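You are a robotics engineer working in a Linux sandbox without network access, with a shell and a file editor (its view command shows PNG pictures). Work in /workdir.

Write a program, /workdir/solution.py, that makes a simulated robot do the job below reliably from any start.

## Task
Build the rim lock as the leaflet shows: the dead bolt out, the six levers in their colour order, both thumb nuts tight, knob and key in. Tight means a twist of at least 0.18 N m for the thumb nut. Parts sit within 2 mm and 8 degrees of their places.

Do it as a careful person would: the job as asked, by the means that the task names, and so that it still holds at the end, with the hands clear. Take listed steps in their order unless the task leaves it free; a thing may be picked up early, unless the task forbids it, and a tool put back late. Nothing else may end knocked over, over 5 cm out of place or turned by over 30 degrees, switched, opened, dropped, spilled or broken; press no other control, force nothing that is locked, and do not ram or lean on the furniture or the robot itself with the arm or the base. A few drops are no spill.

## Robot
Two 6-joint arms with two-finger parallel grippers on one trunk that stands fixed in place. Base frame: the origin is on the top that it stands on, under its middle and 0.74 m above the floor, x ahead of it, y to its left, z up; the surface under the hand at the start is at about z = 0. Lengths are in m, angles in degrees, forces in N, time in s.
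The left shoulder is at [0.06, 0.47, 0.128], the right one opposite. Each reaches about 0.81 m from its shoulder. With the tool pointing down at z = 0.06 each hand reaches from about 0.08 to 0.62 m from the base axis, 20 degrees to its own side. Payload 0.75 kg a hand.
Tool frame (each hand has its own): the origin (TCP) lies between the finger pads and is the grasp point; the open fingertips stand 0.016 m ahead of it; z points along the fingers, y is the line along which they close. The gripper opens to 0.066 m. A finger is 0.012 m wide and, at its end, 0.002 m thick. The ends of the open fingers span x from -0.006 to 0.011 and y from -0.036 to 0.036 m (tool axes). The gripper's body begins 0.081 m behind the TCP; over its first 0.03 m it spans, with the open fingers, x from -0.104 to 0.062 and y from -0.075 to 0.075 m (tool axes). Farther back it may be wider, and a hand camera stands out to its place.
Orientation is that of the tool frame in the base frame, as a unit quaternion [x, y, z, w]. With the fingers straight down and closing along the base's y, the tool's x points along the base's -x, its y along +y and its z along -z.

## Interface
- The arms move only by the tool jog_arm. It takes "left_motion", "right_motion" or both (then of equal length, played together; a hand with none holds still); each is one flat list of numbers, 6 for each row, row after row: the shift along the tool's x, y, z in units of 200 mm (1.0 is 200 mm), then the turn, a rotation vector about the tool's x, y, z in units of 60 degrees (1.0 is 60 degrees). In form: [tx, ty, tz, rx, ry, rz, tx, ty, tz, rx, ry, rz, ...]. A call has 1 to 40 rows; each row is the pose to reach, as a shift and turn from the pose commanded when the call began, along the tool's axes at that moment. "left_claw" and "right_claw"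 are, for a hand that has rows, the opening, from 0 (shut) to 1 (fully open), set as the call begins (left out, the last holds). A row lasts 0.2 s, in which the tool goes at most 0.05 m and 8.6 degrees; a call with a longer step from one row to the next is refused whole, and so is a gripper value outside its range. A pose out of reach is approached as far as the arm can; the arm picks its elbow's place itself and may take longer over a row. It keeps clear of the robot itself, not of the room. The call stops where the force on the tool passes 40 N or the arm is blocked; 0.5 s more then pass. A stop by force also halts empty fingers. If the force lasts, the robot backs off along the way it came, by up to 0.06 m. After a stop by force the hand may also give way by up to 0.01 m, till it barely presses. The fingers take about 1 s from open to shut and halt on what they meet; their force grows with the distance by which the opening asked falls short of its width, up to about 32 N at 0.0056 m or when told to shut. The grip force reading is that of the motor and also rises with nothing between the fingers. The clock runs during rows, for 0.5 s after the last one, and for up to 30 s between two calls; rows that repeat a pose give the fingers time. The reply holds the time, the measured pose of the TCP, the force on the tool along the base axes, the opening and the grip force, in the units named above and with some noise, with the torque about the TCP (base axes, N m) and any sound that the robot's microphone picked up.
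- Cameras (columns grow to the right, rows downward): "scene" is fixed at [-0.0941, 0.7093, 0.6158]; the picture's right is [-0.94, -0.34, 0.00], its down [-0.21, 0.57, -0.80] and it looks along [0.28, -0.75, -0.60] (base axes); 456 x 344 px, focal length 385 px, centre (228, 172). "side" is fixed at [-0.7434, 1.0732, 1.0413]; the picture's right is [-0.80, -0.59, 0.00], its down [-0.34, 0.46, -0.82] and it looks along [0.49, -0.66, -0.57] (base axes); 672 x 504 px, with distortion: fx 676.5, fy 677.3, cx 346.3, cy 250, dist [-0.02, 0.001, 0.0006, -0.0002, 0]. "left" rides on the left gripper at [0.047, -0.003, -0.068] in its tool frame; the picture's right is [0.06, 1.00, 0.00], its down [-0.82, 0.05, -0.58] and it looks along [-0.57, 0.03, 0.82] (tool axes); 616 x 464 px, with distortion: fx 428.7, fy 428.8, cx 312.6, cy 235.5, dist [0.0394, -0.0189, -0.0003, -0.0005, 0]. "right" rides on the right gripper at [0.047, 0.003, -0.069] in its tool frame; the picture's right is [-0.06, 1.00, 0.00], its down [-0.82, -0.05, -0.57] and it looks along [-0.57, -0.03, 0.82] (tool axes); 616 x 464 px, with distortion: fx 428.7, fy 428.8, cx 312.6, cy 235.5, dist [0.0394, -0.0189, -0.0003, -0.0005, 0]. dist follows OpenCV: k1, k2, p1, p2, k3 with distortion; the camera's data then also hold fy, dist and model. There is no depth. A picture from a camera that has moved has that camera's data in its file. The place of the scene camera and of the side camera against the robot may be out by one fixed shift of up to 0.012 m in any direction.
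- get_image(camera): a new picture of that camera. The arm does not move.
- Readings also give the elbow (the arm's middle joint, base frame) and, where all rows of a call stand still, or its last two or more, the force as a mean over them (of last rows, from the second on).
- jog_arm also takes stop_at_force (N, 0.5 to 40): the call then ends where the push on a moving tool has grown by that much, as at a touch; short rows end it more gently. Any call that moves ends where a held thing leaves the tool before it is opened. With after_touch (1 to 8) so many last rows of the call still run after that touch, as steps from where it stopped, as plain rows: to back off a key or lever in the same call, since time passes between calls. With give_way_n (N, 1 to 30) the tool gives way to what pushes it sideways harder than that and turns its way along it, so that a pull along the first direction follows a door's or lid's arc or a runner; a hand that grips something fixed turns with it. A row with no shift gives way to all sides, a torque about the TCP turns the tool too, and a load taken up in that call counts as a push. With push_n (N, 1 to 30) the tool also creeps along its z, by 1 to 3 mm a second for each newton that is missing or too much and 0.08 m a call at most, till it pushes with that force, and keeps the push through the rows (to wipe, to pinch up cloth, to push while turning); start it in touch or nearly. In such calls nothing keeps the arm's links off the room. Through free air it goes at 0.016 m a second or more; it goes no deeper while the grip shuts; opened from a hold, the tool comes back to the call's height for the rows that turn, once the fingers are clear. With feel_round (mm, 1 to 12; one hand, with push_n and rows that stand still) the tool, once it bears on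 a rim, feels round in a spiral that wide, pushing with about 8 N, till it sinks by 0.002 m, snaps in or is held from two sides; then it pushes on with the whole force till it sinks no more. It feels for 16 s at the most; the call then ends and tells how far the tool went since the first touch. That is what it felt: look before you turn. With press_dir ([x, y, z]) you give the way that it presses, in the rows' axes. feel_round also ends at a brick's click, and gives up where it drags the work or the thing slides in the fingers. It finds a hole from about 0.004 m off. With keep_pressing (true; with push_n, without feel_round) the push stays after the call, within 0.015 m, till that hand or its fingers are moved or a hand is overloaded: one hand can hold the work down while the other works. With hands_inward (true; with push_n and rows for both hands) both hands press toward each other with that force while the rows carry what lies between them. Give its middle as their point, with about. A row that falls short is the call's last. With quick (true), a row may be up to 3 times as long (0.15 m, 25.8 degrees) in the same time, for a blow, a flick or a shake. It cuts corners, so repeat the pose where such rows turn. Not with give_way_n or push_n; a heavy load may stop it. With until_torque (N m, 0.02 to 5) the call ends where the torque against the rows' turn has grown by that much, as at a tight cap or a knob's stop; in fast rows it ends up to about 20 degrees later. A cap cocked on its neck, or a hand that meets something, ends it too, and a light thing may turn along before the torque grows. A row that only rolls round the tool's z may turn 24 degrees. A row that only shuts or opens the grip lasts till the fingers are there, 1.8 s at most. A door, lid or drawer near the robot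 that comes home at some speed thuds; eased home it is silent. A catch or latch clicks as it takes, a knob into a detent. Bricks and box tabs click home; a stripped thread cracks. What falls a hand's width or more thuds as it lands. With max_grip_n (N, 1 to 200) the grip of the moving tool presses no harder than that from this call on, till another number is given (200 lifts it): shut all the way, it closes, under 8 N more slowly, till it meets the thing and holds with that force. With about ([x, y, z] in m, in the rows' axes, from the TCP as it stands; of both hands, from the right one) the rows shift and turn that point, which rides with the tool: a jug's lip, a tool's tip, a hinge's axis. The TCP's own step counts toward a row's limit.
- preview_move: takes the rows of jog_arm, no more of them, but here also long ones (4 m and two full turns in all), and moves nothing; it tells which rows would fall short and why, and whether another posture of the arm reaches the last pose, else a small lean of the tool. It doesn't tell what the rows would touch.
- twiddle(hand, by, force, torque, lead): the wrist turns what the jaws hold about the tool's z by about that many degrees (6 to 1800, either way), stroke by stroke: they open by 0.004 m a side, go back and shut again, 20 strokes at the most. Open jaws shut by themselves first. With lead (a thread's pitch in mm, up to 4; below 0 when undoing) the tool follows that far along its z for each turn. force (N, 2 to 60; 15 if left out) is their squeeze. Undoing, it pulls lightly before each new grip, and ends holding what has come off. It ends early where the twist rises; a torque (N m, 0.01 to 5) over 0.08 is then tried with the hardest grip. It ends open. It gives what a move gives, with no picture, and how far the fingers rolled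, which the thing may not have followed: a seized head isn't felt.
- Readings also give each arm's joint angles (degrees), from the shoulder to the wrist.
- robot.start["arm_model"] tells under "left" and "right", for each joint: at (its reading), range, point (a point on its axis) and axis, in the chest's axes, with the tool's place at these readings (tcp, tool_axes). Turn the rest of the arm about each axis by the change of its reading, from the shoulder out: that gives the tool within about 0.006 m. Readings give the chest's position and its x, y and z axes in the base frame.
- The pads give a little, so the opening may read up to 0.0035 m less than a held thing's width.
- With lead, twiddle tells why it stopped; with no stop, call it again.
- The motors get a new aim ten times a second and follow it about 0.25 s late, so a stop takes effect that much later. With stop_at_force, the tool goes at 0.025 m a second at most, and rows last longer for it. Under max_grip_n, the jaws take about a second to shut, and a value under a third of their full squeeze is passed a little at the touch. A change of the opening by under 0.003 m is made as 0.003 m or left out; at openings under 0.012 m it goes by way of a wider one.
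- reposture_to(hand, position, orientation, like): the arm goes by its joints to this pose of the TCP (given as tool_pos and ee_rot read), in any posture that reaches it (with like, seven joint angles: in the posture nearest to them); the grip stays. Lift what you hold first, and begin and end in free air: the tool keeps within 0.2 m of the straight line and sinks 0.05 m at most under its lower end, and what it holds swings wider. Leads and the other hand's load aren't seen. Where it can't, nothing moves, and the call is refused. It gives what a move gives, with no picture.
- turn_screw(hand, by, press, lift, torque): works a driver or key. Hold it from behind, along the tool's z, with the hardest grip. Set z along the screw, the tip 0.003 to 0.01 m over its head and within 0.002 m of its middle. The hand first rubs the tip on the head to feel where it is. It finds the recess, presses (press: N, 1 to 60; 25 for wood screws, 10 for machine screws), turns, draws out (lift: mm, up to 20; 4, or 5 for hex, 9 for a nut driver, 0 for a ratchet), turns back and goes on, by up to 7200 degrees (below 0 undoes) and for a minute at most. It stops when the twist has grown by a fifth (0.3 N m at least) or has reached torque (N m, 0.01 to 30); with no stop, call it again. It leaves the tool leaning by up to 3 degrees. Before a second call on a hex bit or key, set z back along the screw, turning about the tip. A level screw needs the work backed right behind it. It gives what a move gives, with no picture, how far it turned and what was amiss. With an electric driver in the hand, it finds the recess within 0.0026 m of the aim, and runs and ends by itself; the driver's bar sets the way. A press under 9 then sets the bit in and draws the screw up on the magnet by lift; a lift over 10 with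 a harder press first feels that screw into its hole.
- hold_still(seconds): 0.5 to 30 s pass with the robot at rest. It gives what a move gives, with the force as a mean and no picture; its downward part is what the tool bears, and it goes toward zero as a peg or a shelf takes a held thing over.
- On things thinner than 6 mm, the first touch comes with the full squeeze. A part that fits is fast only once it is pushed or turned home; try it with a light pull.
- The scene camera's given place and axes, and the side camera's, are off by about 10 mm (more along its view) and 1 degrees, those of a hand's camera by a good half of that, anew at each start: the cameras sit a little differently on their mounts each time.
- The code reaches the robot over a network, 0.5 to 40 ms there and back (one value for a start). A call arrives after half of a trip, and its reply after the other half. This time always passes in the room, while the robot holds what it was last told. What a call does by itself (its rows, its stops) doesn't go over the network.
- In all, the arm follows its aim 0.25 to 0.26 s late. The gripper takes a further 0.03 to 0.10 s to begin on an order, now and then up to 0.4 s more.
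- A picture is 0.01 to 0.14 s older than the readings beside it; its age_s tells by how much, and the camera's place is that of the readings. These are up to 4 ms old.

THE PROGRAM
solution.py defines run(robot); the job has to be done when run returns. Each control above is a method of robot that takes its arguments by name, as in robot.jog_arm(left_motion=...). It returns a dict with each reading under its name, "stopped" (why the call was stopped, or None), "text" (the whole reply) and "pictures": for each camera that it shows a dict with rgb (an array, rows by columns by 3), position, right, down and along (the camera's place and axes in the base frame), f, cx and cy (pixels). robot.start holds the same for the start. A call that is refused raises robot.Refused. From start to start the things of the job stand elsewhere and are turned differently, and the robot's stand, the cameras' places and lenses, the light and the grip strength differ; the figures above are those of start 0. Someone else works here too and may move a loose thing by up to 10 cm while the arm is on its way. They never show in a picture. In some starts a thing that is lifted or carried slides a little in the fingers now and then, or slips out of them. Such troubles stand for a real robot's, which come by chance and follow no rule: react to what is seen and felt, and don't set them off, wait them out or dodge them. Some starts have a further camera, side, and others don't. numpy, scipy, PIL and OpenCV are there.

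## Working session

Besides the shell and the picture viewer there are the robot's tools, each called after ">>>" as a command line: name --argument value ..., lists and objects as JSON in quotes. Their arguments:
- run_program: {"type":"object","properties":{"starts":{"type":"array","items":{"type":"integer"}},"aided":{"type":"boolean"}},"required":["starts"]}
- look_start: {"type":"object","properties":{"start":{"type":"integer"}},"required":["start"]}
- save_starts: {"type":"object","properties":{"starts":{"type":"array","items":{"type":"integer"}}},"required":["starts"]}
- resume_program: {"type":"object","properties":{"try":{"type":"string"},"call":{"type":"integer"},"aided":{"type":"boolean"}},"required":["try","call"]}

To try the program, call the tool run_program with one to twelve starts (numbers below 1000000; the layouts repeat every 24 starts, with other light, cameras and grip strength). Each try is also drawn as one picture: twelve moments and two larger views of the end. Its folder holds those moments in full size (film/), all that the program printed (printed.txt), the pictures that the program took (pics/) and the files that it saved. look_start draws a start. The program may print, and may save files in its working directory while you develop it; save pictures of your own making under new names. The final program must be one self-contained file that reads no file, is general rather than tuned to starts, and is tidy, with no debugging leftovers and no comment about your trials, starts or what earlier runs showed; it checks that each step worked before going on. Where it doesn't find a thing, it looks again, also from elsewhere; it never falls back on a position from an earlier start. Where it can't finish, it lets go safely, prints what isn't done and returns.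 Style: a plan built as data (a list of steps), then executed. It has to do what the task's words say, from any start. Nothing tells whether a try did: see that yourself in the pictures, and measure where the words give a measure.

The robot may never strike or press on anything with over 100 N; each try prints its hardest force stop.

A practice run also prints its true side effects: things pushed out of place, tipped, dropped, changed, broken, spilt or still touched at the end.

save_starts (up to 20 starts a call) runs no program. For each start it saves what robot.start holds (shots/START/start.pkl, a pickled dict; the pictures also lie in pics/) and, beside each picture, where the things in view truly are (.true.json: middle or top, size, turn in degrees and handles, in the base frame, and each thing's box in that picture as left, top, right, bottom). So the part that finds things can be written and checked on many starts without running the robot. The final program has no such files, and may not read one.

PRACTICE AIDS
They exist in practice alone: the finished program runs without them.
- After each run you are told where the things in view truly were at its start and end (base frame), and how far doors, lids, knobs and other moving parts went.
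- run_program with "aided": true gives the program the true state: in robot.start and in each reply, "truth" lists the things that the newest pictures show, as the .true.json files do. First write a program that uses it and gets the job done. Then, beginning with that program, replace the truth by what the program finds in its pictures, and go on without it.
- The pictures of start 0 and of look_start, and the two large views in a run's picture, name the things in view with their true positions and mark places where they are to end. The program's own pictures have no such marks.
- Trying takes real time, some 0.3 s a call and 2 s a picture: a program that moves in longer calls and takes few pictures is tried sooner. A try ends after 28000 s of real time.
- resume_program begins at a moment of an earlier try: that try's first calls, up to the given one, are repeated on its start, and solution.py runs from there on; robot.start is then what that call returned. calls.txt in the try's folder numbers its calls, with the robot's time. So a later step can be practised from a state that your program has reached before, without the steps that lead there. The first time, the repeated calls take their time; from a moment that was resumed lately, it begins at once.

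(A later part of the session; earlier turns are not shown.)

View /workdir/tmp/a.png

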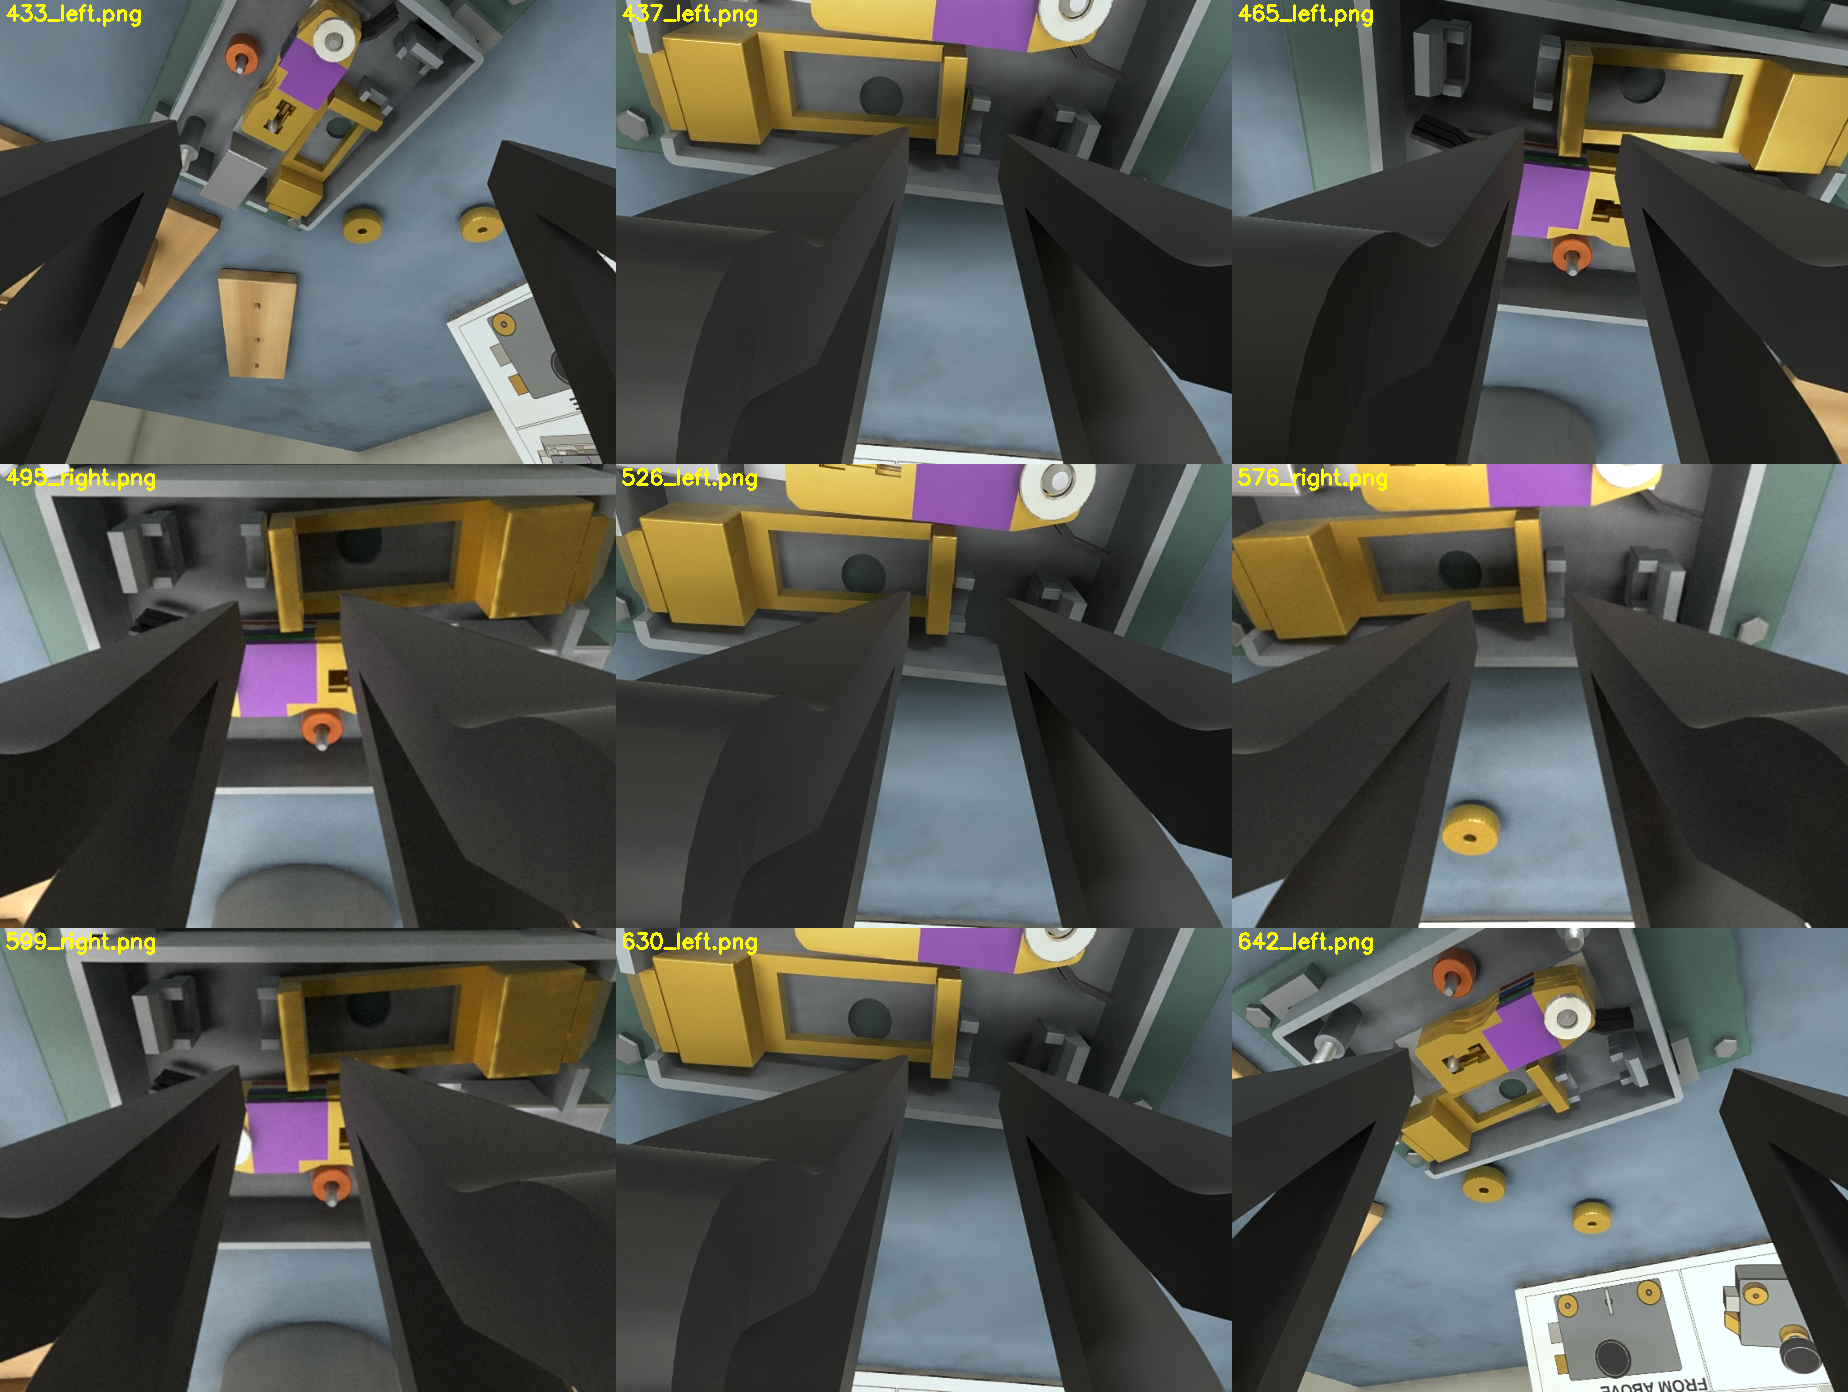

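```bash
cd /workdir && cat dev/data.py; grep -n "def latch_shape" -A22 src/40_models.py; grep -n "def case_shape" -A32 src/40_models.py; grep -n "latch" src/65_kinds.py; cat src/75_planner.py
```

```text
exec(open('/workdir/dev/lib.py').read())
_D={}
def run11(s):
    if s not in _D: _D[s]=pickle.load(open(f'/workdir/runs/011_start{s}/pics.pkl','rb'))
    return _D[s]
def raw(p,gain=None):
    im=p['rgb'][:,:,::-1].astype(float)
    if gain is None: gain=min(3,235/np.percentile(im,99))
    return np.clip(im*gain,0,255).astype(np.uint8)
def crop(p,c,half,scale=3,gain=None):
    pic=Picture(p);u=pic.project(apply(inv(p['cam']),np.array(c,float)))
    h=half*pic.focal[0]/np.linalg.norm(p['cam'][:3,3]-c)
    s=scale
    M=np.array([[s/(2*h),0,-(u[0]-h)*s/(2*h)],[0,s/(2*h),-(u[1]-h)*s/(2*h)]])
    im=cv2.warpAffine(p['rgb'][:,:,::-1].copy(),M,(s,s),flags=cv2.INTER_CUBIC).astype(float)
    if gain is None: gain=min(3,235/np.percentile(im,99))
    return np.clip(im*gain,0,255).astype(np.uint8)
def truth(s):
    T={}
    for p in run11(s)['pics']:
        for t in p['truth'] or []:
            L=T.setdefault(t['name'],[]);c=np.array(t['centre'])*1000
            if all(np.linalg.norm(c-o['c'])>8 for o in L): L.append(dict(t,c=c))
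    return T
def aimed(p,T):
    L=T[p['tag']];cam=p['cam']
    return min(L,key=lambda t:np.linalg.norm(t['c']-cam[:3,3]))
def views_of(s,idx,place,shape,extra=(),reach=24,cov=spread(3,3,3,1.5,1.5,1.5)):
    V=[]
    for i in idx:
        p=run11(s)['pics'][i];pic=Picture(p);bl=[(fingers_bulk(p['width']),inv(p['Y']),1.5)]+[(sh,inv(p['cam'])@M,m) for sh,M,m in extra]
        M=inv(p['cam'])@place
        c=[pic.fit(shape,m,cov,bl,reach=8) for _,m in pic.slide(shape,M,reach,bl,3)]
        if not c: continue
        f=max(c,key=lambda f:f.score);V.append([pic,f.place,bl,p])
    return V
def show(V,sh,name='tmp/a.png',cols=4,w=450,h=330):
    cv2.imwrite(name,fitmont([overlay(v[0],[(sh,v[1])],4,'auto',blockers=v[2]) for v in V],cols,w,h))
def worlds(V,ref):
    for v in V: print(to_step(inv(ref)@v[3]['cam']@v[1]).round(1))
def learn_world(make,par,sets,fixed=(),widths=(5,4,3,2,1.4,1,1,.8,.8),sig=3.,level=.3,reach=24,extra=()):
    """sets: (start, indices, world place); one pose per set, small corrections per view"""
    par=dict(par);p0=dict(par);names=[k for k in par if k not in fixed];n=len(names)
    W=[M.copy() for _,_,M in sets];V=[]
    for k,(s,idx,M) in enumerate(sets):
        for v in views_of(s,idx,M,make(par),reach=reach,extra=extra,cov=spread(2,2,2,1,1,1)):
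            V.append(v+[k,v[3]['cam']])
    cs=np.array([.4,.4,.4,.15,.15,.15])
    for width in widths:
        sh=make(par);alt=[make({**par,k:par[k]+.01}) for k in names]
        N=n+6*len(W)+6*len(V);H=np.zeros((N,N));g=np.zeros(N);sc=[]
        H[:n,:n]=np.eye(n)/sig**2;g[:n]=[(p0[k]-par[k])/sig**2 for k in names]
        for k,M in enumerate(W):
            w=np.array([20,20,20,level,level,10.])**-2 if lean(sets[k][2])%180<1 or lean(sets[k][2])>179 else np.array([20,20,20,10,10,10.])**-2
            a=n+6*k;H[a:a+6,a:a+6]+=np.diag(w);g[a:a+6]-=w*to_step(inv(sets[k][2])@M)
        for j,v in enumerate(V):
            pic,M,bl,p,k,cam=v
            i,a=pic.visible(sh,M,bl);b0=n+6*len(W)+6*j
            e=to_step(inv(W[k])@cam@M);A=np.zeros((6,N));A[:,b0:b0+6]=np.eye(6);A[:,n+6*k:n+6*k+6]=-np.eye(6)
            C=carry(inv(M));I=np.linalg.inv(C@np.diag(cs**2)@C.T);H+=A.T@I@A;g-=A.T@I@e
            if len(i)<8: sc.append(0);continue
            X,px,nr=pic.outline(sh,M,i,a);off,sure=pic.edges_near(px,nr,2.5*width+1)
            Wt=sure/(1+(off/width)**2)**2;b=Wt.argmax(1);r=np.arange(len(i));w=Wt[r,b]/(0.25+0.03*np.bincount(i)[i]);o=off[r,b]
            sc.append(np.mean(sure[r,b]*np.exp(-.5*(o/.9)**2)))
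            J=np.zeros((len(i),N));J[:,b0:b0+6]=pic.rates(M,X,nr)
            for c,s in enumerate(alt): J[:,c]=np.sum((pic.project(apply(M,s.points(i,a)))-px)*nr,1)/.01
            H+=J.T@(J*w[:,None]);g+=J.T@(w*o)
        d=np.linalg.solve(H,g)
        for k,x in zip(names,d): par[k]+=x
        for k in range(len(W)): W[k]=W[k]@from_step(d[n+6*k:n+6*k+6])
        for j,v in enumerate(V): v[1]=v[1]@from_step(d[n+6*len(W)+6*j:][:6])
    sd=np.sqrt(np.diag(np.linalg.inv(H)))
    print(' '.join(f'{k}={par[k]:.2f}'+(f'(±{s:.1f})' if s>.15 else '') for k,s in zip(names,sd)));print('scores',np.round(sc,2))
    for M,(s,_,M0) in zip(W,sets): print(' set',s,(M[:3,3]-M0[:3,3]).round(1),to_step(inv(M0)@M)[3:].round(1))
    return par,V,W
class FakeRobot:
    class Refused(Exception): pass
    def __init__(s,start=0): s.start=pickle.load(open(f'/workdir/shots/{start}/start.pkl','rb'))
def load(run,s):
    """a rig and its views as recorded"""
    D=pickle.load(open(glob.glob(f'/workdir/runs/{run:03d}_start{s}/pics.pkl')[0],'rb'));rig=Rig(FakeRobot());views=[]
    for a in rig.arms: a.__dict__.update(D['arms'][a.side])
    for k,p in enumerate(D['pics']):
        a=rig.arms[p['side']=='right'];a.q,a.width=p['q'],p['width'];v=View(p,a);v.number=k;v.shot=p;views.append(v)
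    return rig,views,D
def truth_of(D):
    T={}
    for p in D['pics']:
        for t in p['truth'] or []:
            L=T.setdefault(t['name'],[]);c=np.array(t['centre'])*1000
            if all(np.linalg.norm(c-o['c'])>8 for o in L): L.append(dict(t,c=c))
    return T
NAMES=['dead bolt']+[c+' lever' for c in LEVER_TINTS]+['key bush','packing washer','latch','latch spring','follower','cover','thumb nut','thumb nut','key','knob']
TRUE={'thumb nut':'thumb nut','key bush':'key bush','follower':'knob follower','knob':'door knob'}
def bench13(s):
    rig,V,D=load(13,s);n=[v.arm.side for v in V].index('right');S=V[:9]+V[n:n+9];B=Bench(rig,NAMES);P=pickle.load(open(f'/workdir/tmp/bench{s}.pkl','rb'))
    for i,t in enumerate(rig.things): t.place=P['things'][i]
    for a,o,g in zip(rig.arms,P['off'],P['grey']): a.offsets=o;B.grey[a]=g
    return B,S,V,D

class load:
    """pictures of a run: load('022_start0')[k]"""
    def __init__(s,name):
        s.dir=sorted(glob.glob(f'/workdir/runs/{name}*'),key=len)[0];s.D=pickle.load(open(s.dir+'/pics.pkl','rb'));s.pics=s.D['pics']
        s.files=sorted([f for f in glob.glob(s.dir+'/pics/*.png') or glob.glob(s.dir.replace('/runs/','/keep/')+'/*.png')],key=lambda f:int(os.path.basename(f).split('_')[0]))
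        s.files=[f for f in s.files if not os.path.basename(f).startswith('000_')]
    def __getitem__(s,k):
        p=s.pics[k]
        if p['rgb'] is None:
            for f in s.files:
                if f.endswith(p['side']+'.png') and np.allclose(json.load(open(f[:-3]+'json'))['position'],p['position'],atol=2e-5) and abs(json.load(open(f[:-3]+'json')).get('age_s',0)-p['age_s'])<1e-6:
                    p['rgb']=cv2.imread(f)[:,:,::-1].copy();break
        return p
class FakeRobot:
    Refused=Exception
    def __init__(s): s.start=pickle.load(open('/workdir/shots/0/start.pkl','rb'))
def world(run,k):
    """rig, bench and builder as they were before step k"""
    exec(open('/workdir/dev/x_run.py').read().split('def state')[1].join(['def state','']).split('def _picture')[0],globals());globals()['CALLS']=[0]
    rig=Rig(FakeRobot());bench=Bench(rig,PART_NAMES);restore(rig,bench,pickle.load(open(f'/workdir/runs/{run}/state{k}.pkl','rb')))
    for t in rig.things:
        if t.place is not None: t.place=from_step(to_step(t.place))
    return rig,bench,Builder(rig,bench)
class OldView(View):
    def __init__(s,p,rig):
        Picture.__init__(s,p);s.arm=rig.arms[p['side']=='right'];s.q=p['q'];s.width=round(p['width'],1);s.fix=np.eye(4);s._cam=p['cam']
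    @property
    def camera(s): return s.fix@s._cam
120:def latch_shape():
121-    frame = np.array([(-44.7, 0), (27, 0), (27, 17.5), (9.1, 17.5), (9.1, 6), (-38.95, 6), (-38.95, 16.8), (-44.7, 16.8)])
122-    s = Shape().prism(frame, -13, 13, place=rx(90), solid=False).box(-38.95, 3, -8.9, 8.9, 0, 6, hole=True)
123-    s.bulk(-44.7, -39, -13, 13, 0, 16.8).bulk(9.1, 27, -13, 13, 0, 17.5).bulk(3, 9.1, -13, 13, 0, 6)
124-    s.bulk(-39, 3, 8.9, 13, 0, 6).bulk(-39, 3, -13, -8.9, 0, 6)
125-    return s.prism(np.array([(27, 0), (44.7, 0), (44.7, 1.7), (31.5, 17.8), (27, 17.8)]), -10, 10, place=rx(90))
126-
127-
128-def follower_shape():
129-    s = Shape().rod(0, 0, 8.25, 0, 21.8).rod(0, 0, 6.1, -2.4, 0).box(-3.7, 3.7, -3.7, 3.7, -2.4, 21.8, hole=True)
130-    return s.box(-15.55, -4.3, -7.05, 7.05, 0, 9)
131-
132-
133-def cover_shape():
134-    top = COVER_THICKNESS
135-    arc = circle(*KEYHOLE, 3.92, 18, -60)[:16]
136-    s = Shape().prism(rectangle(-62, 62, -46.2, 46.2, 3.5), top - 0.05, top, solid=False).bulk(-61, 61, -45, 45, 0, top)
137-    for hole in (np.vstack([arc, [(-3.85, -42.65), (-0.05, -42.65)]]), *(circle(*stud, 2.7) for stud in STUDS)):
138-        s.mark(np.c_[np.vstack([hole, hole[:1]]), np.full(len(hole) + 1, top)])
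139-    s.lathe(*FOLLOWER_HOLE, [(14, top), (14, 14), (13, 15)])
140-    return s.lathe(*FOLLOWER_HOLE, [(5, 14), (6.27, 15)], hole=True)
141-
142-
72:def case_shape():
73-    """The case, with the origin in the middle of the top of its walls."""
74-    s, plate, floor = Shape(), PLATE, FLOOR
75-    inside = [(62, -17.4), (58.9, -17.4), (58.9, -42.9), (-58.9, -42.9), (-58.9, 42.9), (58.9, 42.9), (58.9, 38.4)]
76-    s.prism(np.vstack([[(62, 38.4)], rectangle(-62.05, 62.05, -46.05, 46.05, 2.5), inside]), floor, 0, solid=False)
77-    for x0, x1, y0, y1 in ((-61, 61, 43, 46), (-61, 61, -46, -43), (-62, -59, -43, 43), (59, 62, -43, -17.5),
78-                           (59, 62, 38.5, 43)):
79-        s.bulk(x0, x1, y0, y1, plate, 0)
80-    s.bulk(-61, 62, -45, 45, plate, floor).box(58.9, 62.05, 5.4, 17.65, floor, 0)
81-    s.mark([(62, -17.4, floor), (62, 5.4, floor)]).mark([(62, 17.65, floor), (62, 38.4, floor)])
82-    s.mark(np.c_[circle(*FOLLOWER_HOLE, 6.43)[[*range(24), 0]], np.full(25, floor)])
83-    for stud in STUDS:
84-        s.rod(*stud, 5.07, floor, 0).lathe(*stud, [(2.22, 0), (2.22, 11), (1.6, 12)])
85-    s.rod(*PIVOT, 1.75, floor, 0).rod(*KEY_PIN, 1.57, floor, -4.1).box(-51.15, -47.5, 20.9, 35.1, floor, -3.5)
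86-    cradle = [(-7.8, floor), (7.8, floor), (7.8, -9.2), (5, -9.2), (5, -14.9), (-5, -14.9), (-5, -9.2), (-7.8, -9.2)]
87-    for x in (-19.5, -43.05):
88-        s.prism(np.array(cradle), x - 2.4, x + 2.4, place=at(0, 28, 0) @ rz(90) @ rx(90), solid=False)
89-        s.bulk(x - 2.4, x + 2.4, 20.2, 35.8, floor, -14.9)
90-    return s
91-
92-
93-def dead_bolt_shape():
94-    plate = np.array([(22.3, 11), (-59.75, 11), (-59.75, -11), (-16.55, -11), (-14.8, -6.1), (-7.9, -6.1), (-6.3, -11),
95-                      (22.3, -11)])
96-    s = Shape().prism(plate, 0, 3, solid=False).bulk(-59.7, 22.3, -6, 11, 0, 3)
97-    s.edges = s.edges[s.edges[:, :2, 0].min(axis=1) < 22]
98-    s.prism(rectangle(-52.95, -34.55, -3.1, 3.1, 2), 0, 3, hole=True).box(22.3, 59.75, -10.7, 10.7, 0, 17.5)
99-    return s.lathe(STUMP, 0, [(2.1, 3), (2.1, 20.55), (1.2, 21.55)])
100-
101-
102-def lever_shape():
103-    """A lever without its belly and gate, which differ from one to the next."""
104-    nose, top = rectangle(0, 57.9, -12, 12, 2.5), LEVER_THICKNESS
125:        "latch": Kind(latch_shape(), bar_grips(15, 16, 26, 2.2, 18) + grips((-41.8, 0, 14), 26, 3, slanted(0), cost=14)
127:        "latch spring": Kind(spring_shape(), coil, (0.15, -0.2, -1), [Rest(period=180)] + leaning((25, 45), [90]),


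# ---------------------------------------------------------------- choosing grips

HOVER = 35  # from so far back the hand looks at what it is about to take
SKIMS = (0, 0), (1, 1.5), (2, 3)  # how far the fingers may stay short of a grip, and at what cost
Reach = collections.namedtuple("Reach", "cost place opening short")  # the part, turned to suit the grip; the hand stays short
Move = collections.namedtuple("Move", "cost arm grip take leave")


def posture_cost(arm, hand, daring=0):
    """How awkward a pose of the hand is; None if the arm cannot work there."""
    tilt = 180 - lean(hand)
    q = arm.joints_for(hand) if tilt < 72 else None
    room = arm.room_at(q)
    if room < 4 - daring or joint_room(arm.joints_for(raised(hand, 45))) < 2:
        return None
    if arm.room_at(arm.joints_for(raised(hand @ at(0, 0, -HOVER), 20))) < 2:
        return None
    return (tilt / 30) ** 2 + max(0, 1 - room / 20) ** 2 * 4 + (max(0, 70 - q[2]) / 30) ** 2 + abs(q[5]) / 400


def ways_down(grip, before):
    """The ways in which a grip can put down a part that leant so before, best first, as (cost, its lean when let go,
    its lean at rest): so that it comes to stand, so that it lies a quarter turn nearer to that, or as it lay."""
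    ways = [(angle / 12, angle, 0) for angle in range(0, grip.topple + 1, 4) if angle < grip.slant + 2]
    ways += [(25, 88, 88)] * int(before > 115 or grip.topple < 0) + [(40, before, before)]
    return sorted((cost + ((grip.slant - angle) / 30) ** 2, angle, end) for cost, angle, end in ways
                  if abs(grip.slant - angle) < 70)


class Planner:
    """Chooses the arm and the grip with which a part can be both taken where it is and left somewhere else.

    daring: by how many millimetres the hand may have less room than usual when it takes the part.
    """

    def __init__(self, rig, bench, part, daring=0):
        self.rig, self.bench, self.part, self.daring = rig, bench, part, daring
        self.rooms = {arm: rig.room(arm, part) for arm in rig.arms}

    def ranked(self, arm, grip, places):
        def failures(hand):
            return sum(other is arm and np.all(apart(tried, hand) < (12, 35)) for other, tried in self.part.tried)

        costs = [(posture_cost(arm, place @ grip.place, self.daring), extra, place) for extra, place in places]
        return sorted([(cost + extra + 6 * failures(place @ grip.place), place) for cost, extra, place in costs
                       if cost is not None], key=lambda option: option[0])

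    def best(self, arm, grip, ranked, margins, shorts, least_gap=0.5):
        """The cheapest of the ranked places at which the hand has room, opened by a margin and short by a height."""
        room, best = self.rooms[arm], None
        for cost, place in ranked:
            for (k, margin), (short, extra) in itertools.product(enumerate(margins), shorts):
                opening, hand = min(FULL_OPENING, grip.width + 2 * margin), raised(place, short) @ grip.place
                least = cost + 0.4 * k + extra
                if best and least >= best.cost:
                    continue
                gap = room.gap(hand_bulk(opening), hand)
                if gap + margins[0] + shorts[-1][0] < least_gap:
                    break
                total = least + 0.5 * max(0, 3 - gap)
                if gap > least_gap and (not best or total < best.cost):
                    ways = raised(hand, 15), raised(hand, 40), hand @ at(0, 0, -HOVER)
                    shuts = room.gap(hand_bulk(grip.width + 1), hand) > least_gap - 1
                    if shuts and all(room.gap(hand_bulk(opening), way) > least_gap for way in ways):
                        best = Reach(total, place, opening, short)
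        return best

    def leave(self, arm, grip, targets, most_drop):
        """The best way to leave the part at a target; for one that is in the hand, less room will do."""
        drops = [(drop, drop / 4) for drop in (0, 1.5, 3, 5, 7, 9.5, 11, 12.5) if drop <= most_drop]
        margins, least_gap = ((3, 2, 1.2), 0) if arm.held else ((3, 2), 0.5)
        return self.best(arm, grip, self.ranked(arm, grip, targets), margins, drops, least_gap)

    def plan(self, source, grips, targets, most_drop):
        """The best Move, or None; targets gives (cost, place) for all places where a grip may leave the part."""
        angles, options, best = (0, 5, 10) if self.daring and self.part.kind.round else (0,), [], None
        sources = [(0, source @ twin @ rz(angle)) for twin in self.part.kind.twins for angle in angles]
        for arm, grip in itertools.product(self.rig.arms, grips):
            takes = self.ranked(arm, grip, sources)
            places = takes and targets(grip)
            if places:
                options.append((grip.cost + takes[0][0] + min(cost for cost, _ in places), arm, grip, takes, places))
        for least, arm, grip, takes, places in sorted(options, key=lambda option: option[0]):
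            if best and least >= best.cost:
                break
            take = self.best(arm, grip, takes, (7, 4.5, 2.5, 1.5)[:3 + (self.daring > 0)], SKIMS, 0.5 - self.daring)
            leave = take and self.leave(arm, grip, places, most_drop)
            if leave and (not best or grip.cost + take.cost + leave.cost < best.cost):
                best = Move(grip.cost + take.cost + leave.cost, arm, grip, take, leave)
        return best

    def direct(self, source):
        """The best Move that takes the part from a place straight to its seat."""
        part = self.part
        return self.plan(source, list(filter(part.step.allows, part.kind.grips)), lambda grip: part.seats(), part.step.drop)

    def roundabout(self):
        """The best Move that takes the part to a free spot."""
        return self.plan(self.part.place, self.part.kind.grips, self.resting_places, 5)

    def free_spots(self):
        """Points on the table between the boards that are far from everything, as (cost, point)."""
        fixed, reach = [self.bench.jig, *self.bench.boards], self.part.kind.size / 2
        table = ConvexHull(np.vstack([apply(thing.place, thing.shape.hull)[:, :2] for thing in fixed])).equations
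        post, spots = Shape().rod(0, 0, 0.5, 1, 40), []
        for x, y in itertools.product(range(100, 401, 15), range(-330, 331, 15)):
            if (table @ (x, y, 1)).max() < -10:
                gap = min(thing.shape.gap(post, inv(thing.place) @ at(x, y, 0)) for thing in self.rig.standing(self.part)[1:])
                spots.append((max(0, 50 - gap + reach) / 15 + np.hypot(x - 260, y) / 300, gap, (x, y)))
        chosen = []
        for cost, gap, point in sorted(spots):
            if gap > 0.7 * reach + 8 and all(np.hypot(*np.subtract(point, p)) > 50 for _, p in chosen):
                chosen.append((cost, point))
        return chosen[:8]

    def resting_places(self, grip):
        """Where a grip can let the part go on the table, as (cost, place)."""
        kind, back = self.part.kind, -grip.place[:3, 2]

        def tipped(angle):
            return ry(-angle) @ rz(-np.degrees(np.arctan2(back[1], back[0]))) @ at(*-kind.middle)

        places = []
        for cost, angle, end in ways_down(grip, lean(self.part.place))[:4]:
            low = kind.shape.hull[apply(tipped(angle), kind.shape.hull)[:, 2].argmin()]
            pivoted = at(*(apply(tipped(end), low) * (1, 1, 0) - apply(tipped(angle), low))) @ tipped(angle)
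            places += [(cost + extra, at(*point, 0) @ spin @ pivoted) for extra, point in self.free_spots for spin in spins(45)]
        return places

    def handy(self, place):
        """Whether the part, lying so, can be fitted, or taken with a grip that brings it nearer to standing."""
        sources = [(0, place @ twin) for twin in self.part.kind.twins]
        grips = [grip for grip in self.part.kind.grips if any(end < lean(place) - 20 for *_, end in ways_down(grip, lean(place)))]
        return self.direct(place) or any(self.best(arm, grip, self.ranked(arm, grip, sources), [4.5], SKIMS)
                                         for arm in self.rig.arms for grip in grips)

    def put_aside(self, arm, grip):
        """How to leave the part on the table so that it stands, or else so that the next grip gets further."""
        places, tried = self.resting_places(grip), []
        while len(tried) < 25 and (leave := self.leave(arm, grip, places, 7)):
            spot = at(*leave.place[:3, 3])
            if lean(leave.place) < grip.topple + 1 or all(self.handy(spot @ rz(a) @ inv(spot) @ leave.place) for a in (-12, 12)):
                return leave
            places = [(cost, place) for cost, place in places if place is not leave.place]
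            tried.append(leave)
        return tried[0] if tried else None
```

```bash
cd /workdir && cat src/52_view.py; cat src/65_kinds.py; cat runs/040_start2004/pics/437_left.json
```

```text
# ---------------------------------------------------------------- views

class View(Picture):
    """A picture from a hand's camera, with the posture in which it was taken."""

    def __init__(self, shot, arm):
        super().__init__(shot)
        self.arm, self.q, self.fix, self.width = arm, arm.q, arm.fix, round(arm.width, 1)

    @property
    def camera(self):
        return self.fix @ self.arm.chain(self.q)[-1] @ self.arm.camera

    def blockers(self, things, margin=-0.1):
        """The fingers and the things, as far as they are in this picture."""
        found, back = [(fingers_bulk(self.width), inv(self.arm.camera), 1.5)], inv(self.camera)
        for thing in things:
            pixels = self.project(apply(back @ thing.place, thing.shape.hull))
            if np.all(pixels.max(axis=0) > 0) and np.all(pixels.min(axis=0) < self.size):
                found.append((thing.shape, back @ thing.place, margin))
        return found

    def ground(self, pixels, height=0.0):
        """Where the rays through the pixels meet a level plane."""
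        camera = self.camera
        rays = self.rays(pixels) @ camera[:3, :3].T
        return camera[:3, 3] + rays * ((height - camera[2, 3]) / np.minimum(rays[..., 2:], -0.05))

    def locate(self, shape, guess, cov, blockers):
        """The best fit of a shape near a guessed place in the room; its place is given in the camera."""
        prior = inv(self.camera) @ guess
        doubt = np.sqrt(cov.diagonal()[:3].max()) * self.focal[0] / max(np.linalg.norm(prior[:3, 3]), 60)
        starts = [prior]
        if doubt > 2:
            starts += [place for _, place in self.slide(shape, prior, 2 * int(min(1.5 * doubt, 30)), blockers, 3)]
        fits = [self.fit(shape, start, cov, blockers, 6 if doubt < 12 else 12, prior) for start in starts]

        def merit(fit):
            away = to_step(inv(prior) @ fit.place)
            return fit.score - 0.002 * away @ np.linalg.solve(cov, away)
        return max(fits, key=merit)

    def observe(self, shape, guess, cov, blockers):
        """The place of a shape and its covariance once this picture is taken in, and the fit behind them."""
        fit = self.locate(shape, guess, cov, blockers)
        eye = inv(fit.place)[:3, 3] - shape.hull.mean(axis=0)
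        # a slight error in a shape's size makes a large one in its distance
        ray = np.r_[eye, 0, 0, 0] * shape.vague / np.linalg.norm(np.ptp(shape.hull, axis=0))
        damping = np.linalg.inv(np.eye(6) + fit.info @ np.outer(ray, ray))
        pull = fit.pull + fit.info @ to_step(inv(guess) @ self.camera @ fit.place)
        cov = np.linalg.inv(np.linalg.inv(cov) + damping @ fit.info)
        return guess @ from_step(cov @ damping @ pull), cov, fit

    def shows(self, shape, place, blockers):
        """How much of the near side of a shape at this place is in sight."""
        place = inv(self.camera) @ place
        if np.linalg.norm(place[:3, 3]) > SIGHT:
            return 0.0
        index, along = shape.seen_from(inv(place)[:3, 3], most=120)
        return self.clear(apply(place, shape.points(index, along)), blockers).sum() / max(len(index), 1)

    def tint(self, points):
        """Redness, blueness and brightness, as logarithms, of what shows within the outline of points in the room."""
        outline = cv2.convexHull(self.project(apply(inv(self.camera), points)).clip(-1e4, 1e4).astype(np.int32))
        mask = cv2.fillConvexPoly(np.zeros(self.rgb.shape[:2], np.uint8), outline, 1) > 0
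        r, g, b = np.log(self.rgb[mask] + 6).T if mask.any() else np.zeros((3, 1))
        return np.median([r - g, b - g, g], axis=1)

    def spots(self, things, supports):
        """Where unexplained edges run in several directions, on the table or the supports, as (strength, pixel)."""
        pixels = np.stack(np.meshgrid(*(np.arange(1.5, n, 4) for n in self.size)), axis=-1)
        seen = apply(inv(self.camera), self.ground(pixels, 3.0)).reshape(-1, 3)
        free = self.clear(seen, self.blockers([t for t in things if t not in supports], 2.5))
        free = (free & (np.linalg.norm(seen, axis=1) < SIGHT)).reshape(pixels.shape[:2]).astype(np.uint8)
        free = cv2.resize(cv2.erode(free, None), self.size, interpolation=cv2.INTER_NEAREST)
        for thing in supports:
            place = inv(self.camera) @ thing.place
            edges = thing.shape.edges[np.unique(self.visible(thing.shape, place, self.blockers(supports))[0])]
            for ends in apply(place, edges[:, :2]):
                if ends[:, 2].min() > 20:
                    cv2.line(free, *self.project(ends).astype(int).tolist(), 0, 6)
        xx, xy, yy = (np.sum(self.slopes[i] * self.slopes[j], axis=2) for i, j in ((0, 0), (0, 1), (1, 1)))
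        tensor = np.dstack([xx, xy, yy]) * (free / (xx + yy + (6 * self.faint) ** 2))[..., None]
        found = []
        for sigma in (7, 18):
            xx, xy, yy = cv2.split(cv2.GaussianBlur(tensor, (0, 0), sigma))
            lesser = sigma * (xx + yy - np.hypot(xx - yy, 2 * xy))
            peaks = np.argwhere((lesser > 0.7) & (lesser >= cv2.dilate(lesser, np.ones((3 * sigma,) * 2))))
            found += [(lesser[y, x], np.array([x, y], float)) for y, x in peaks]
        found.sort(key=lambda spot: -spot[0])
        return [spot for k, spot in enumerate(found) if all(np.linalg.norm(spot[1] - other) > 18 for _, other in found[:k])]

    def share(self, shape, fit):
        """How much of the shape's near side this picture shows."""
        return fit.count / max(len(shape.seen_from(inv(fit.place)[:3, 3])[0]), 1)

    def hunt(self, shape, places, reach, cell, cov, things, tries=4):
        """The best fit of a shape that lies like one of the places, anywhere within reach of them."""
        centre = np.mean([apply(place, shape.hull).mean(axis=0) for place in places], axis=0)
        size = np.linalg.norm(np.ptp(shape.hull, axis=0)) / 2
        chart, blockers = Chart([self], centre, reach + 1.2 * size, cell, things), self.blockers(things)
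        matches = chart.sweep(shape, places, reach, keep=1)[:tries]
        pixels = 3 * cell * self.focal[0] / np.linalg.norm(centre - chart.eye)
        fits = [self.fit(shape, inv(self.camera) @ place, cov, blockers, max(6, 2 * pixels)) for _, place in matches]
        return max(fits, key=lambda fit: fit.score * fit.distinct * min(1, self.share(shape, fit) / 0.6))


# ---------------------------------------------------------------- the kinds of parts

class Grip:
    """Where the hand is in a part's axes, how wide the part is there, how little that is liked,
    and how far the part may lean when it is let go and yet come to stand (below zero: it is to be laid down)."""

    def __init__(self, place, width, cost=0.0, topple=8, edgewise=False):
        self.place, self.width, self.cost, self.topple = place, width, cost, topple
        self.edgewise = edgewise  # held by its faces, the part cannot swing, but hardly shows against the lock
        self.slant = 180 - lean(place)
        self.pitch = np.degrees(np.arctan2(-place[2, 0], -place[2, 2]))  # of the part's foot toward the camera


def grips(point, width, depth, turns, pad=PAD_MIDDLE, **how):
    """Grips on a point of a part that lies this far behind the fingertips, turned so from straight down."""
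    return [Grip(at(*point) @ turned @ rx(180) @ at(-pad, 0, depth - FINGER_TIP), width, **how) for turned in turns]


def spins(step):
    return [rz(angle) for angle in range(0, 360, step)]


def pitched(pitches, step=360):
    return [spin @ ry(pitch) for spin in spins(step) for pitch in pitches]


def slanted(*angles):
    """The hand leans toward the part's x, with its camera on either side."""
    return [ry(angle) @ spin for angle in angles for spin in spins(180)]


def bar_grips(x, z, width, depth, end):
    """Grips on a bar 17.5 high: from above, and to right it from its back or from a side."""
    found = grips((x, 0, z), width, depth, slanted(0)) + grips((x, 0, 6), width, 2, slanted(180), cost=3)
    found += grips((x, 0, z), width, depth, slanted(-15, 15), cost=5)
    found += grips((end, 0, 8.75), width, 3, slanted(*OVERTURNED), cost=3, topple=68)
    for side in (1, -1):
        found += grips((x + 3, -6 * side, 8.75), 17.5, 3, [rx(90 * side) @ spin for spin in spins(180)], cost=3, topple=46)
    return found


def lever_grips():
    found = grips((49, 0, 1.25), 24, 2.5, slanted(0, 180)) + grips((14, 0, 1.25), 24, 2.5, slanted(0, 180), cost=1)
    for x, side in ((46, 1), (18, -1)):
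        found += grips((x + 3 * side, 0, 1.25), 24, 2, slanted(-15, 15), cost=6)
        found += grips((x, 0, 1.25), 24, -1.5, slanted(*np.multiply(side, OVERTURNED)), cost=3, topple=72)
    return found


def end_grips(middle, length, turns, depth=2.5):
    """Grips on the ends of a round part that lies on its side, which serve only to move it."""
    return grips((0, 0, middle), length, depth, [turned @ rx(90) @ spin for turned in turns for spin in spins(180)],
                 cost=3, topple=0)


class Rest:
    """A way for a part to lie, at any heading: by itself, or leaning on something."""

    def __init__(self, tilt=0, rolls=(0,), period=360, leaning=False):
        self.poses, self.period, self.leaning = [rx(tilt) @ rz(roll) for roll in rolls], period, leaning

    def turns(self, size):
        return [rz(yaw) @ tilted for tilted in self.poses for yaw in np.arange(0, self.period, min(15, 450 / size))]


def leaning(tilts, rolls=(0,)):
    return [Rest(tilt, rolls, leaning=True) for tilt in tilts]


class Kind:
    """A shape with its grips, the ways it may lie, the turns that leave it as it is, and a patch of its colour."""

    def __init__(self, shape, grips, tint, rests, twins=(np.eye(4),), patch=None, plain=0.45, blind=(), lookalikes=(),
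                 stacked=False):
        self.shape, self.tint, self.twins, self.rests = shape, np.array(tint), twins, rests
        self.blind = blind  # turns that hardly show from above
        self.lookalikes = lookalikes  # turns that leave most of its edges where they are
        self.stacked = stacked  # whether only its colour tells it from what it is laid on
        self.plain = plain  # how well it matches a picture at the least
        self.grips = [grip for grip in grips if shape.gap(hand_bulk(grip.width + 2), grip.place) > 0]
        self.patch = shape.corners[0] if patch is None else patch
        self.size = np.linalg.norm(np.ptp(shape.hull, axis=0))
        self.middle = (shape.hull.min(axis=0) + shape.hull.max(axis=0)) / 2
        self.round = len(twins) >= 24


class Part(Thing):
    def __init__(self, name, kind):
        super().__init__(name, kind.shape)
        self.kind, self.cov, self.grip = kind, None, None
        self.sure = False  # whether it is still thought to lie at its place
        self.tried = []  # the arms and the poses of the hand with which it could not be taken
        self.step = self.base = None  # the step that fits it, and the thing that it is fitted to

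    def seats(self):
        return [(0, self.base.place @ self.step.seat @ twin) for twin in self.kind.twins]


LEVER_TINTS = {"red": (0.95, -0.1, -0.35), "white": (0.05, -0.05, 0.55), "blue": (-0.35, 0.55, 0),
               "black": (0.05, 0, -0.5), "green": (-0.75, -0.5, 0.15), "purple": (0.45, 0.55, -0.15)}
ANY_PITCH, OVERTURNED, ANY_SIDE = range(-180, 180, 10), (125, 130, 135, 140), (0, 90, 180, 270)


def kinds():
    def flips(height):
        return spins(15) + [spin @ at(0, 0, height) @ rx(180) for spin in spins(15)]

    lever, patch = (lever_shape(), lever_grips()), np.c_[rectangle(10, 19, -8, 8), np.full(4, LEVER_THICKNESS)]
    flat = [Rest(), Rest(180)] + leaning((20, 160), ANY_SIDE)
    bar = flat + [Rest(90, (0, 180))]
    hub = [grip for spin in spins(15) for grip in grips((*FOLLOWER_HOLE, 9), 28, 3.5, [spin], cost=3 * abs(spin[0, 1]))]
    coil = [grip for x, pitch in itertools.product((0, -9, 9), (0, -12, 12, -30, 30, -50, 50))
            for grip in grips((x, 0, 0), 9, 2, [ry(pitch)], cost=abs(x) / 2 + abs(pitch) / 5, topple=20)]
    return {
        **{colour + " lever": Kind(*lever, tint, flat, patch=patch, stacked=True) for colour, tint in LEVER_TINTS.items()},
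        "dead bolt": Kind(dead_bolt_shape(), bar_grips(29, 14.5, 21.4, 3, 50), (0, 0, 0), bar),
        "key bush": Kind(ring_shape(6.96, 2.3, 0, 8.5),
                         grips((0, 0, 5), 13.9, 2.5, pitched(ANY_PITCH), topple=30) + end_grips(4.25, 8.5, spins(360))
                         + grips((0, 0, 8.5), 13.9, 2.5, pitched((-80, -65, 65, 80)), cost=3, topple=30),
                         (0.7, -0.6, -0.3), [Rest(period=1), Rest(90, period=180)] + leaning([50]), flips(8.5)),
        "packing washer": Kind(ring_shape(8, 3.34, 0, 2.5),
                               grips((0, 0, 1.25), 16, 2, pitched([0])) + end_grips(1.25, 2.5, spins(360), -2)
                               + grips((0, 0, 1.25), 16, 2, pitched((-50, -30, -12, 12, 30, 50)), cost=6, topple=40), (0, 0, 0),
                               [Rest(period=1)] + leaning([30]), flips(2.5), stacked=True),
        "latch": Kind(latch_shape(), bar_grips(15, 16, 26, 2.2, 18) + grips((-41.8, 0, 14), 26, 3, slanted(0), cost=14)
                      + grips((-41.8, 0, 13), 5.8, 4, [rz(90), rz(-90)], cost=12), (0.35, -1.15, -0.5), bar),
        "latch spring": Kind(spring_shape(), coil, (0.15, -0.2, -1), [Rest(period=180)] + leaning((25, 45), [90]),
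                             [spin @ rx(roll) for spin in spins(180) for roll in (0, -12, 12)], plain=0.3),
        "follower": Kind(follower_shape(),
                         grips((0, 0, 18), 16.5, 3, pitched(ANY_PITCH, 15)) + end_grips(9.7, 24.2, spins(15))
                         + grips((0, 0, 16), 16.5, 3, slanted(70, 80, 90, 100), topple=40), (-0.05, 0.05, 0),
                         [Rest(), Rest(180), Rest(90, [4]), Rest(90, [176]), Rest(120, [90])]
                         + leaning([90], (45, 90, 135)) + leaning([60], (0, 90, 180)), plain=0.36, lookalikes=spins(90)[1:]),
        "cover": Kind(cover_shape(), hub, (0, 0, 0), [Rest()] + leaning([15], ANY_SIDE)),
        "thumb nut": Kind(nut_shape(), grips((0, 0, 8), 24.9, 3, pitched(ANY_PITCH), pad=0, topple=35), (0.2, -1, 0),
                          [Rest(period=1), Rest(180, period=1), Rest(90)] + leaning((30, 60, 120, 150)), spins(15)),
        "key": Kind(key_shape(), grips((0, 0, 48), 4.1, 5, [rz(-90), rz(-90) @ ry(15)], edgewise=True)
                    + grips((0, 0, 48), 4.1, 5, [rz(90), rz(90) @ ry(15)], cost=1, edgewise=True)
                    + grips((0, 0, 45.5), 27.8, -0.7, slanted(-55, -50, -45, 45, 50, 55), cost=1, topple=-1)
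                    + grips((0, 0, 49.5), 27.8, 1.7, slanted(-90, 90), cost=3, topple=-1)
                    + [grip for z in (16, 30) for grip in grips((0, 0, z), 6.8, 2.3, slanted(-90, 90), cost=4, topple=-1)],
                    (0, 0, 0), [Rest(), Rest(90, (90, -90))] + leaning((70, 110), (90, -90)), plain=0.4),
        "knob": Kind(knob_shape(), grips((0, 0, 58), 39.8, 4, pitched([*range(-36, 60, 12), -130, -80, 80, 130], 15), topple=-1),
                     (0, 0, -1), [Rest(period=90), Rest(73, (0, 45)), Rest(180, period=90)] + leaning((60, 85)), spins(90),
                     blind=[rz(angle) for angle in (-30, -15, 15, 30, 45)]),
    }


{"position": [0.1569, -0.0085, 0.1384], "right": [-0.1816, 0.9833, -0.0157], "down": [0.7913, 0.1556, 0.5914], "along": [0.5839, 0.0949, -0.8062], "f": 428.7, "cx": 312.6, "cy": 235.5, "fy": 428.8, "dist": [0.0394, -0.0189, -0.0003, -0.0005, 0], "model": "radial", "age_s": 0.027}
```

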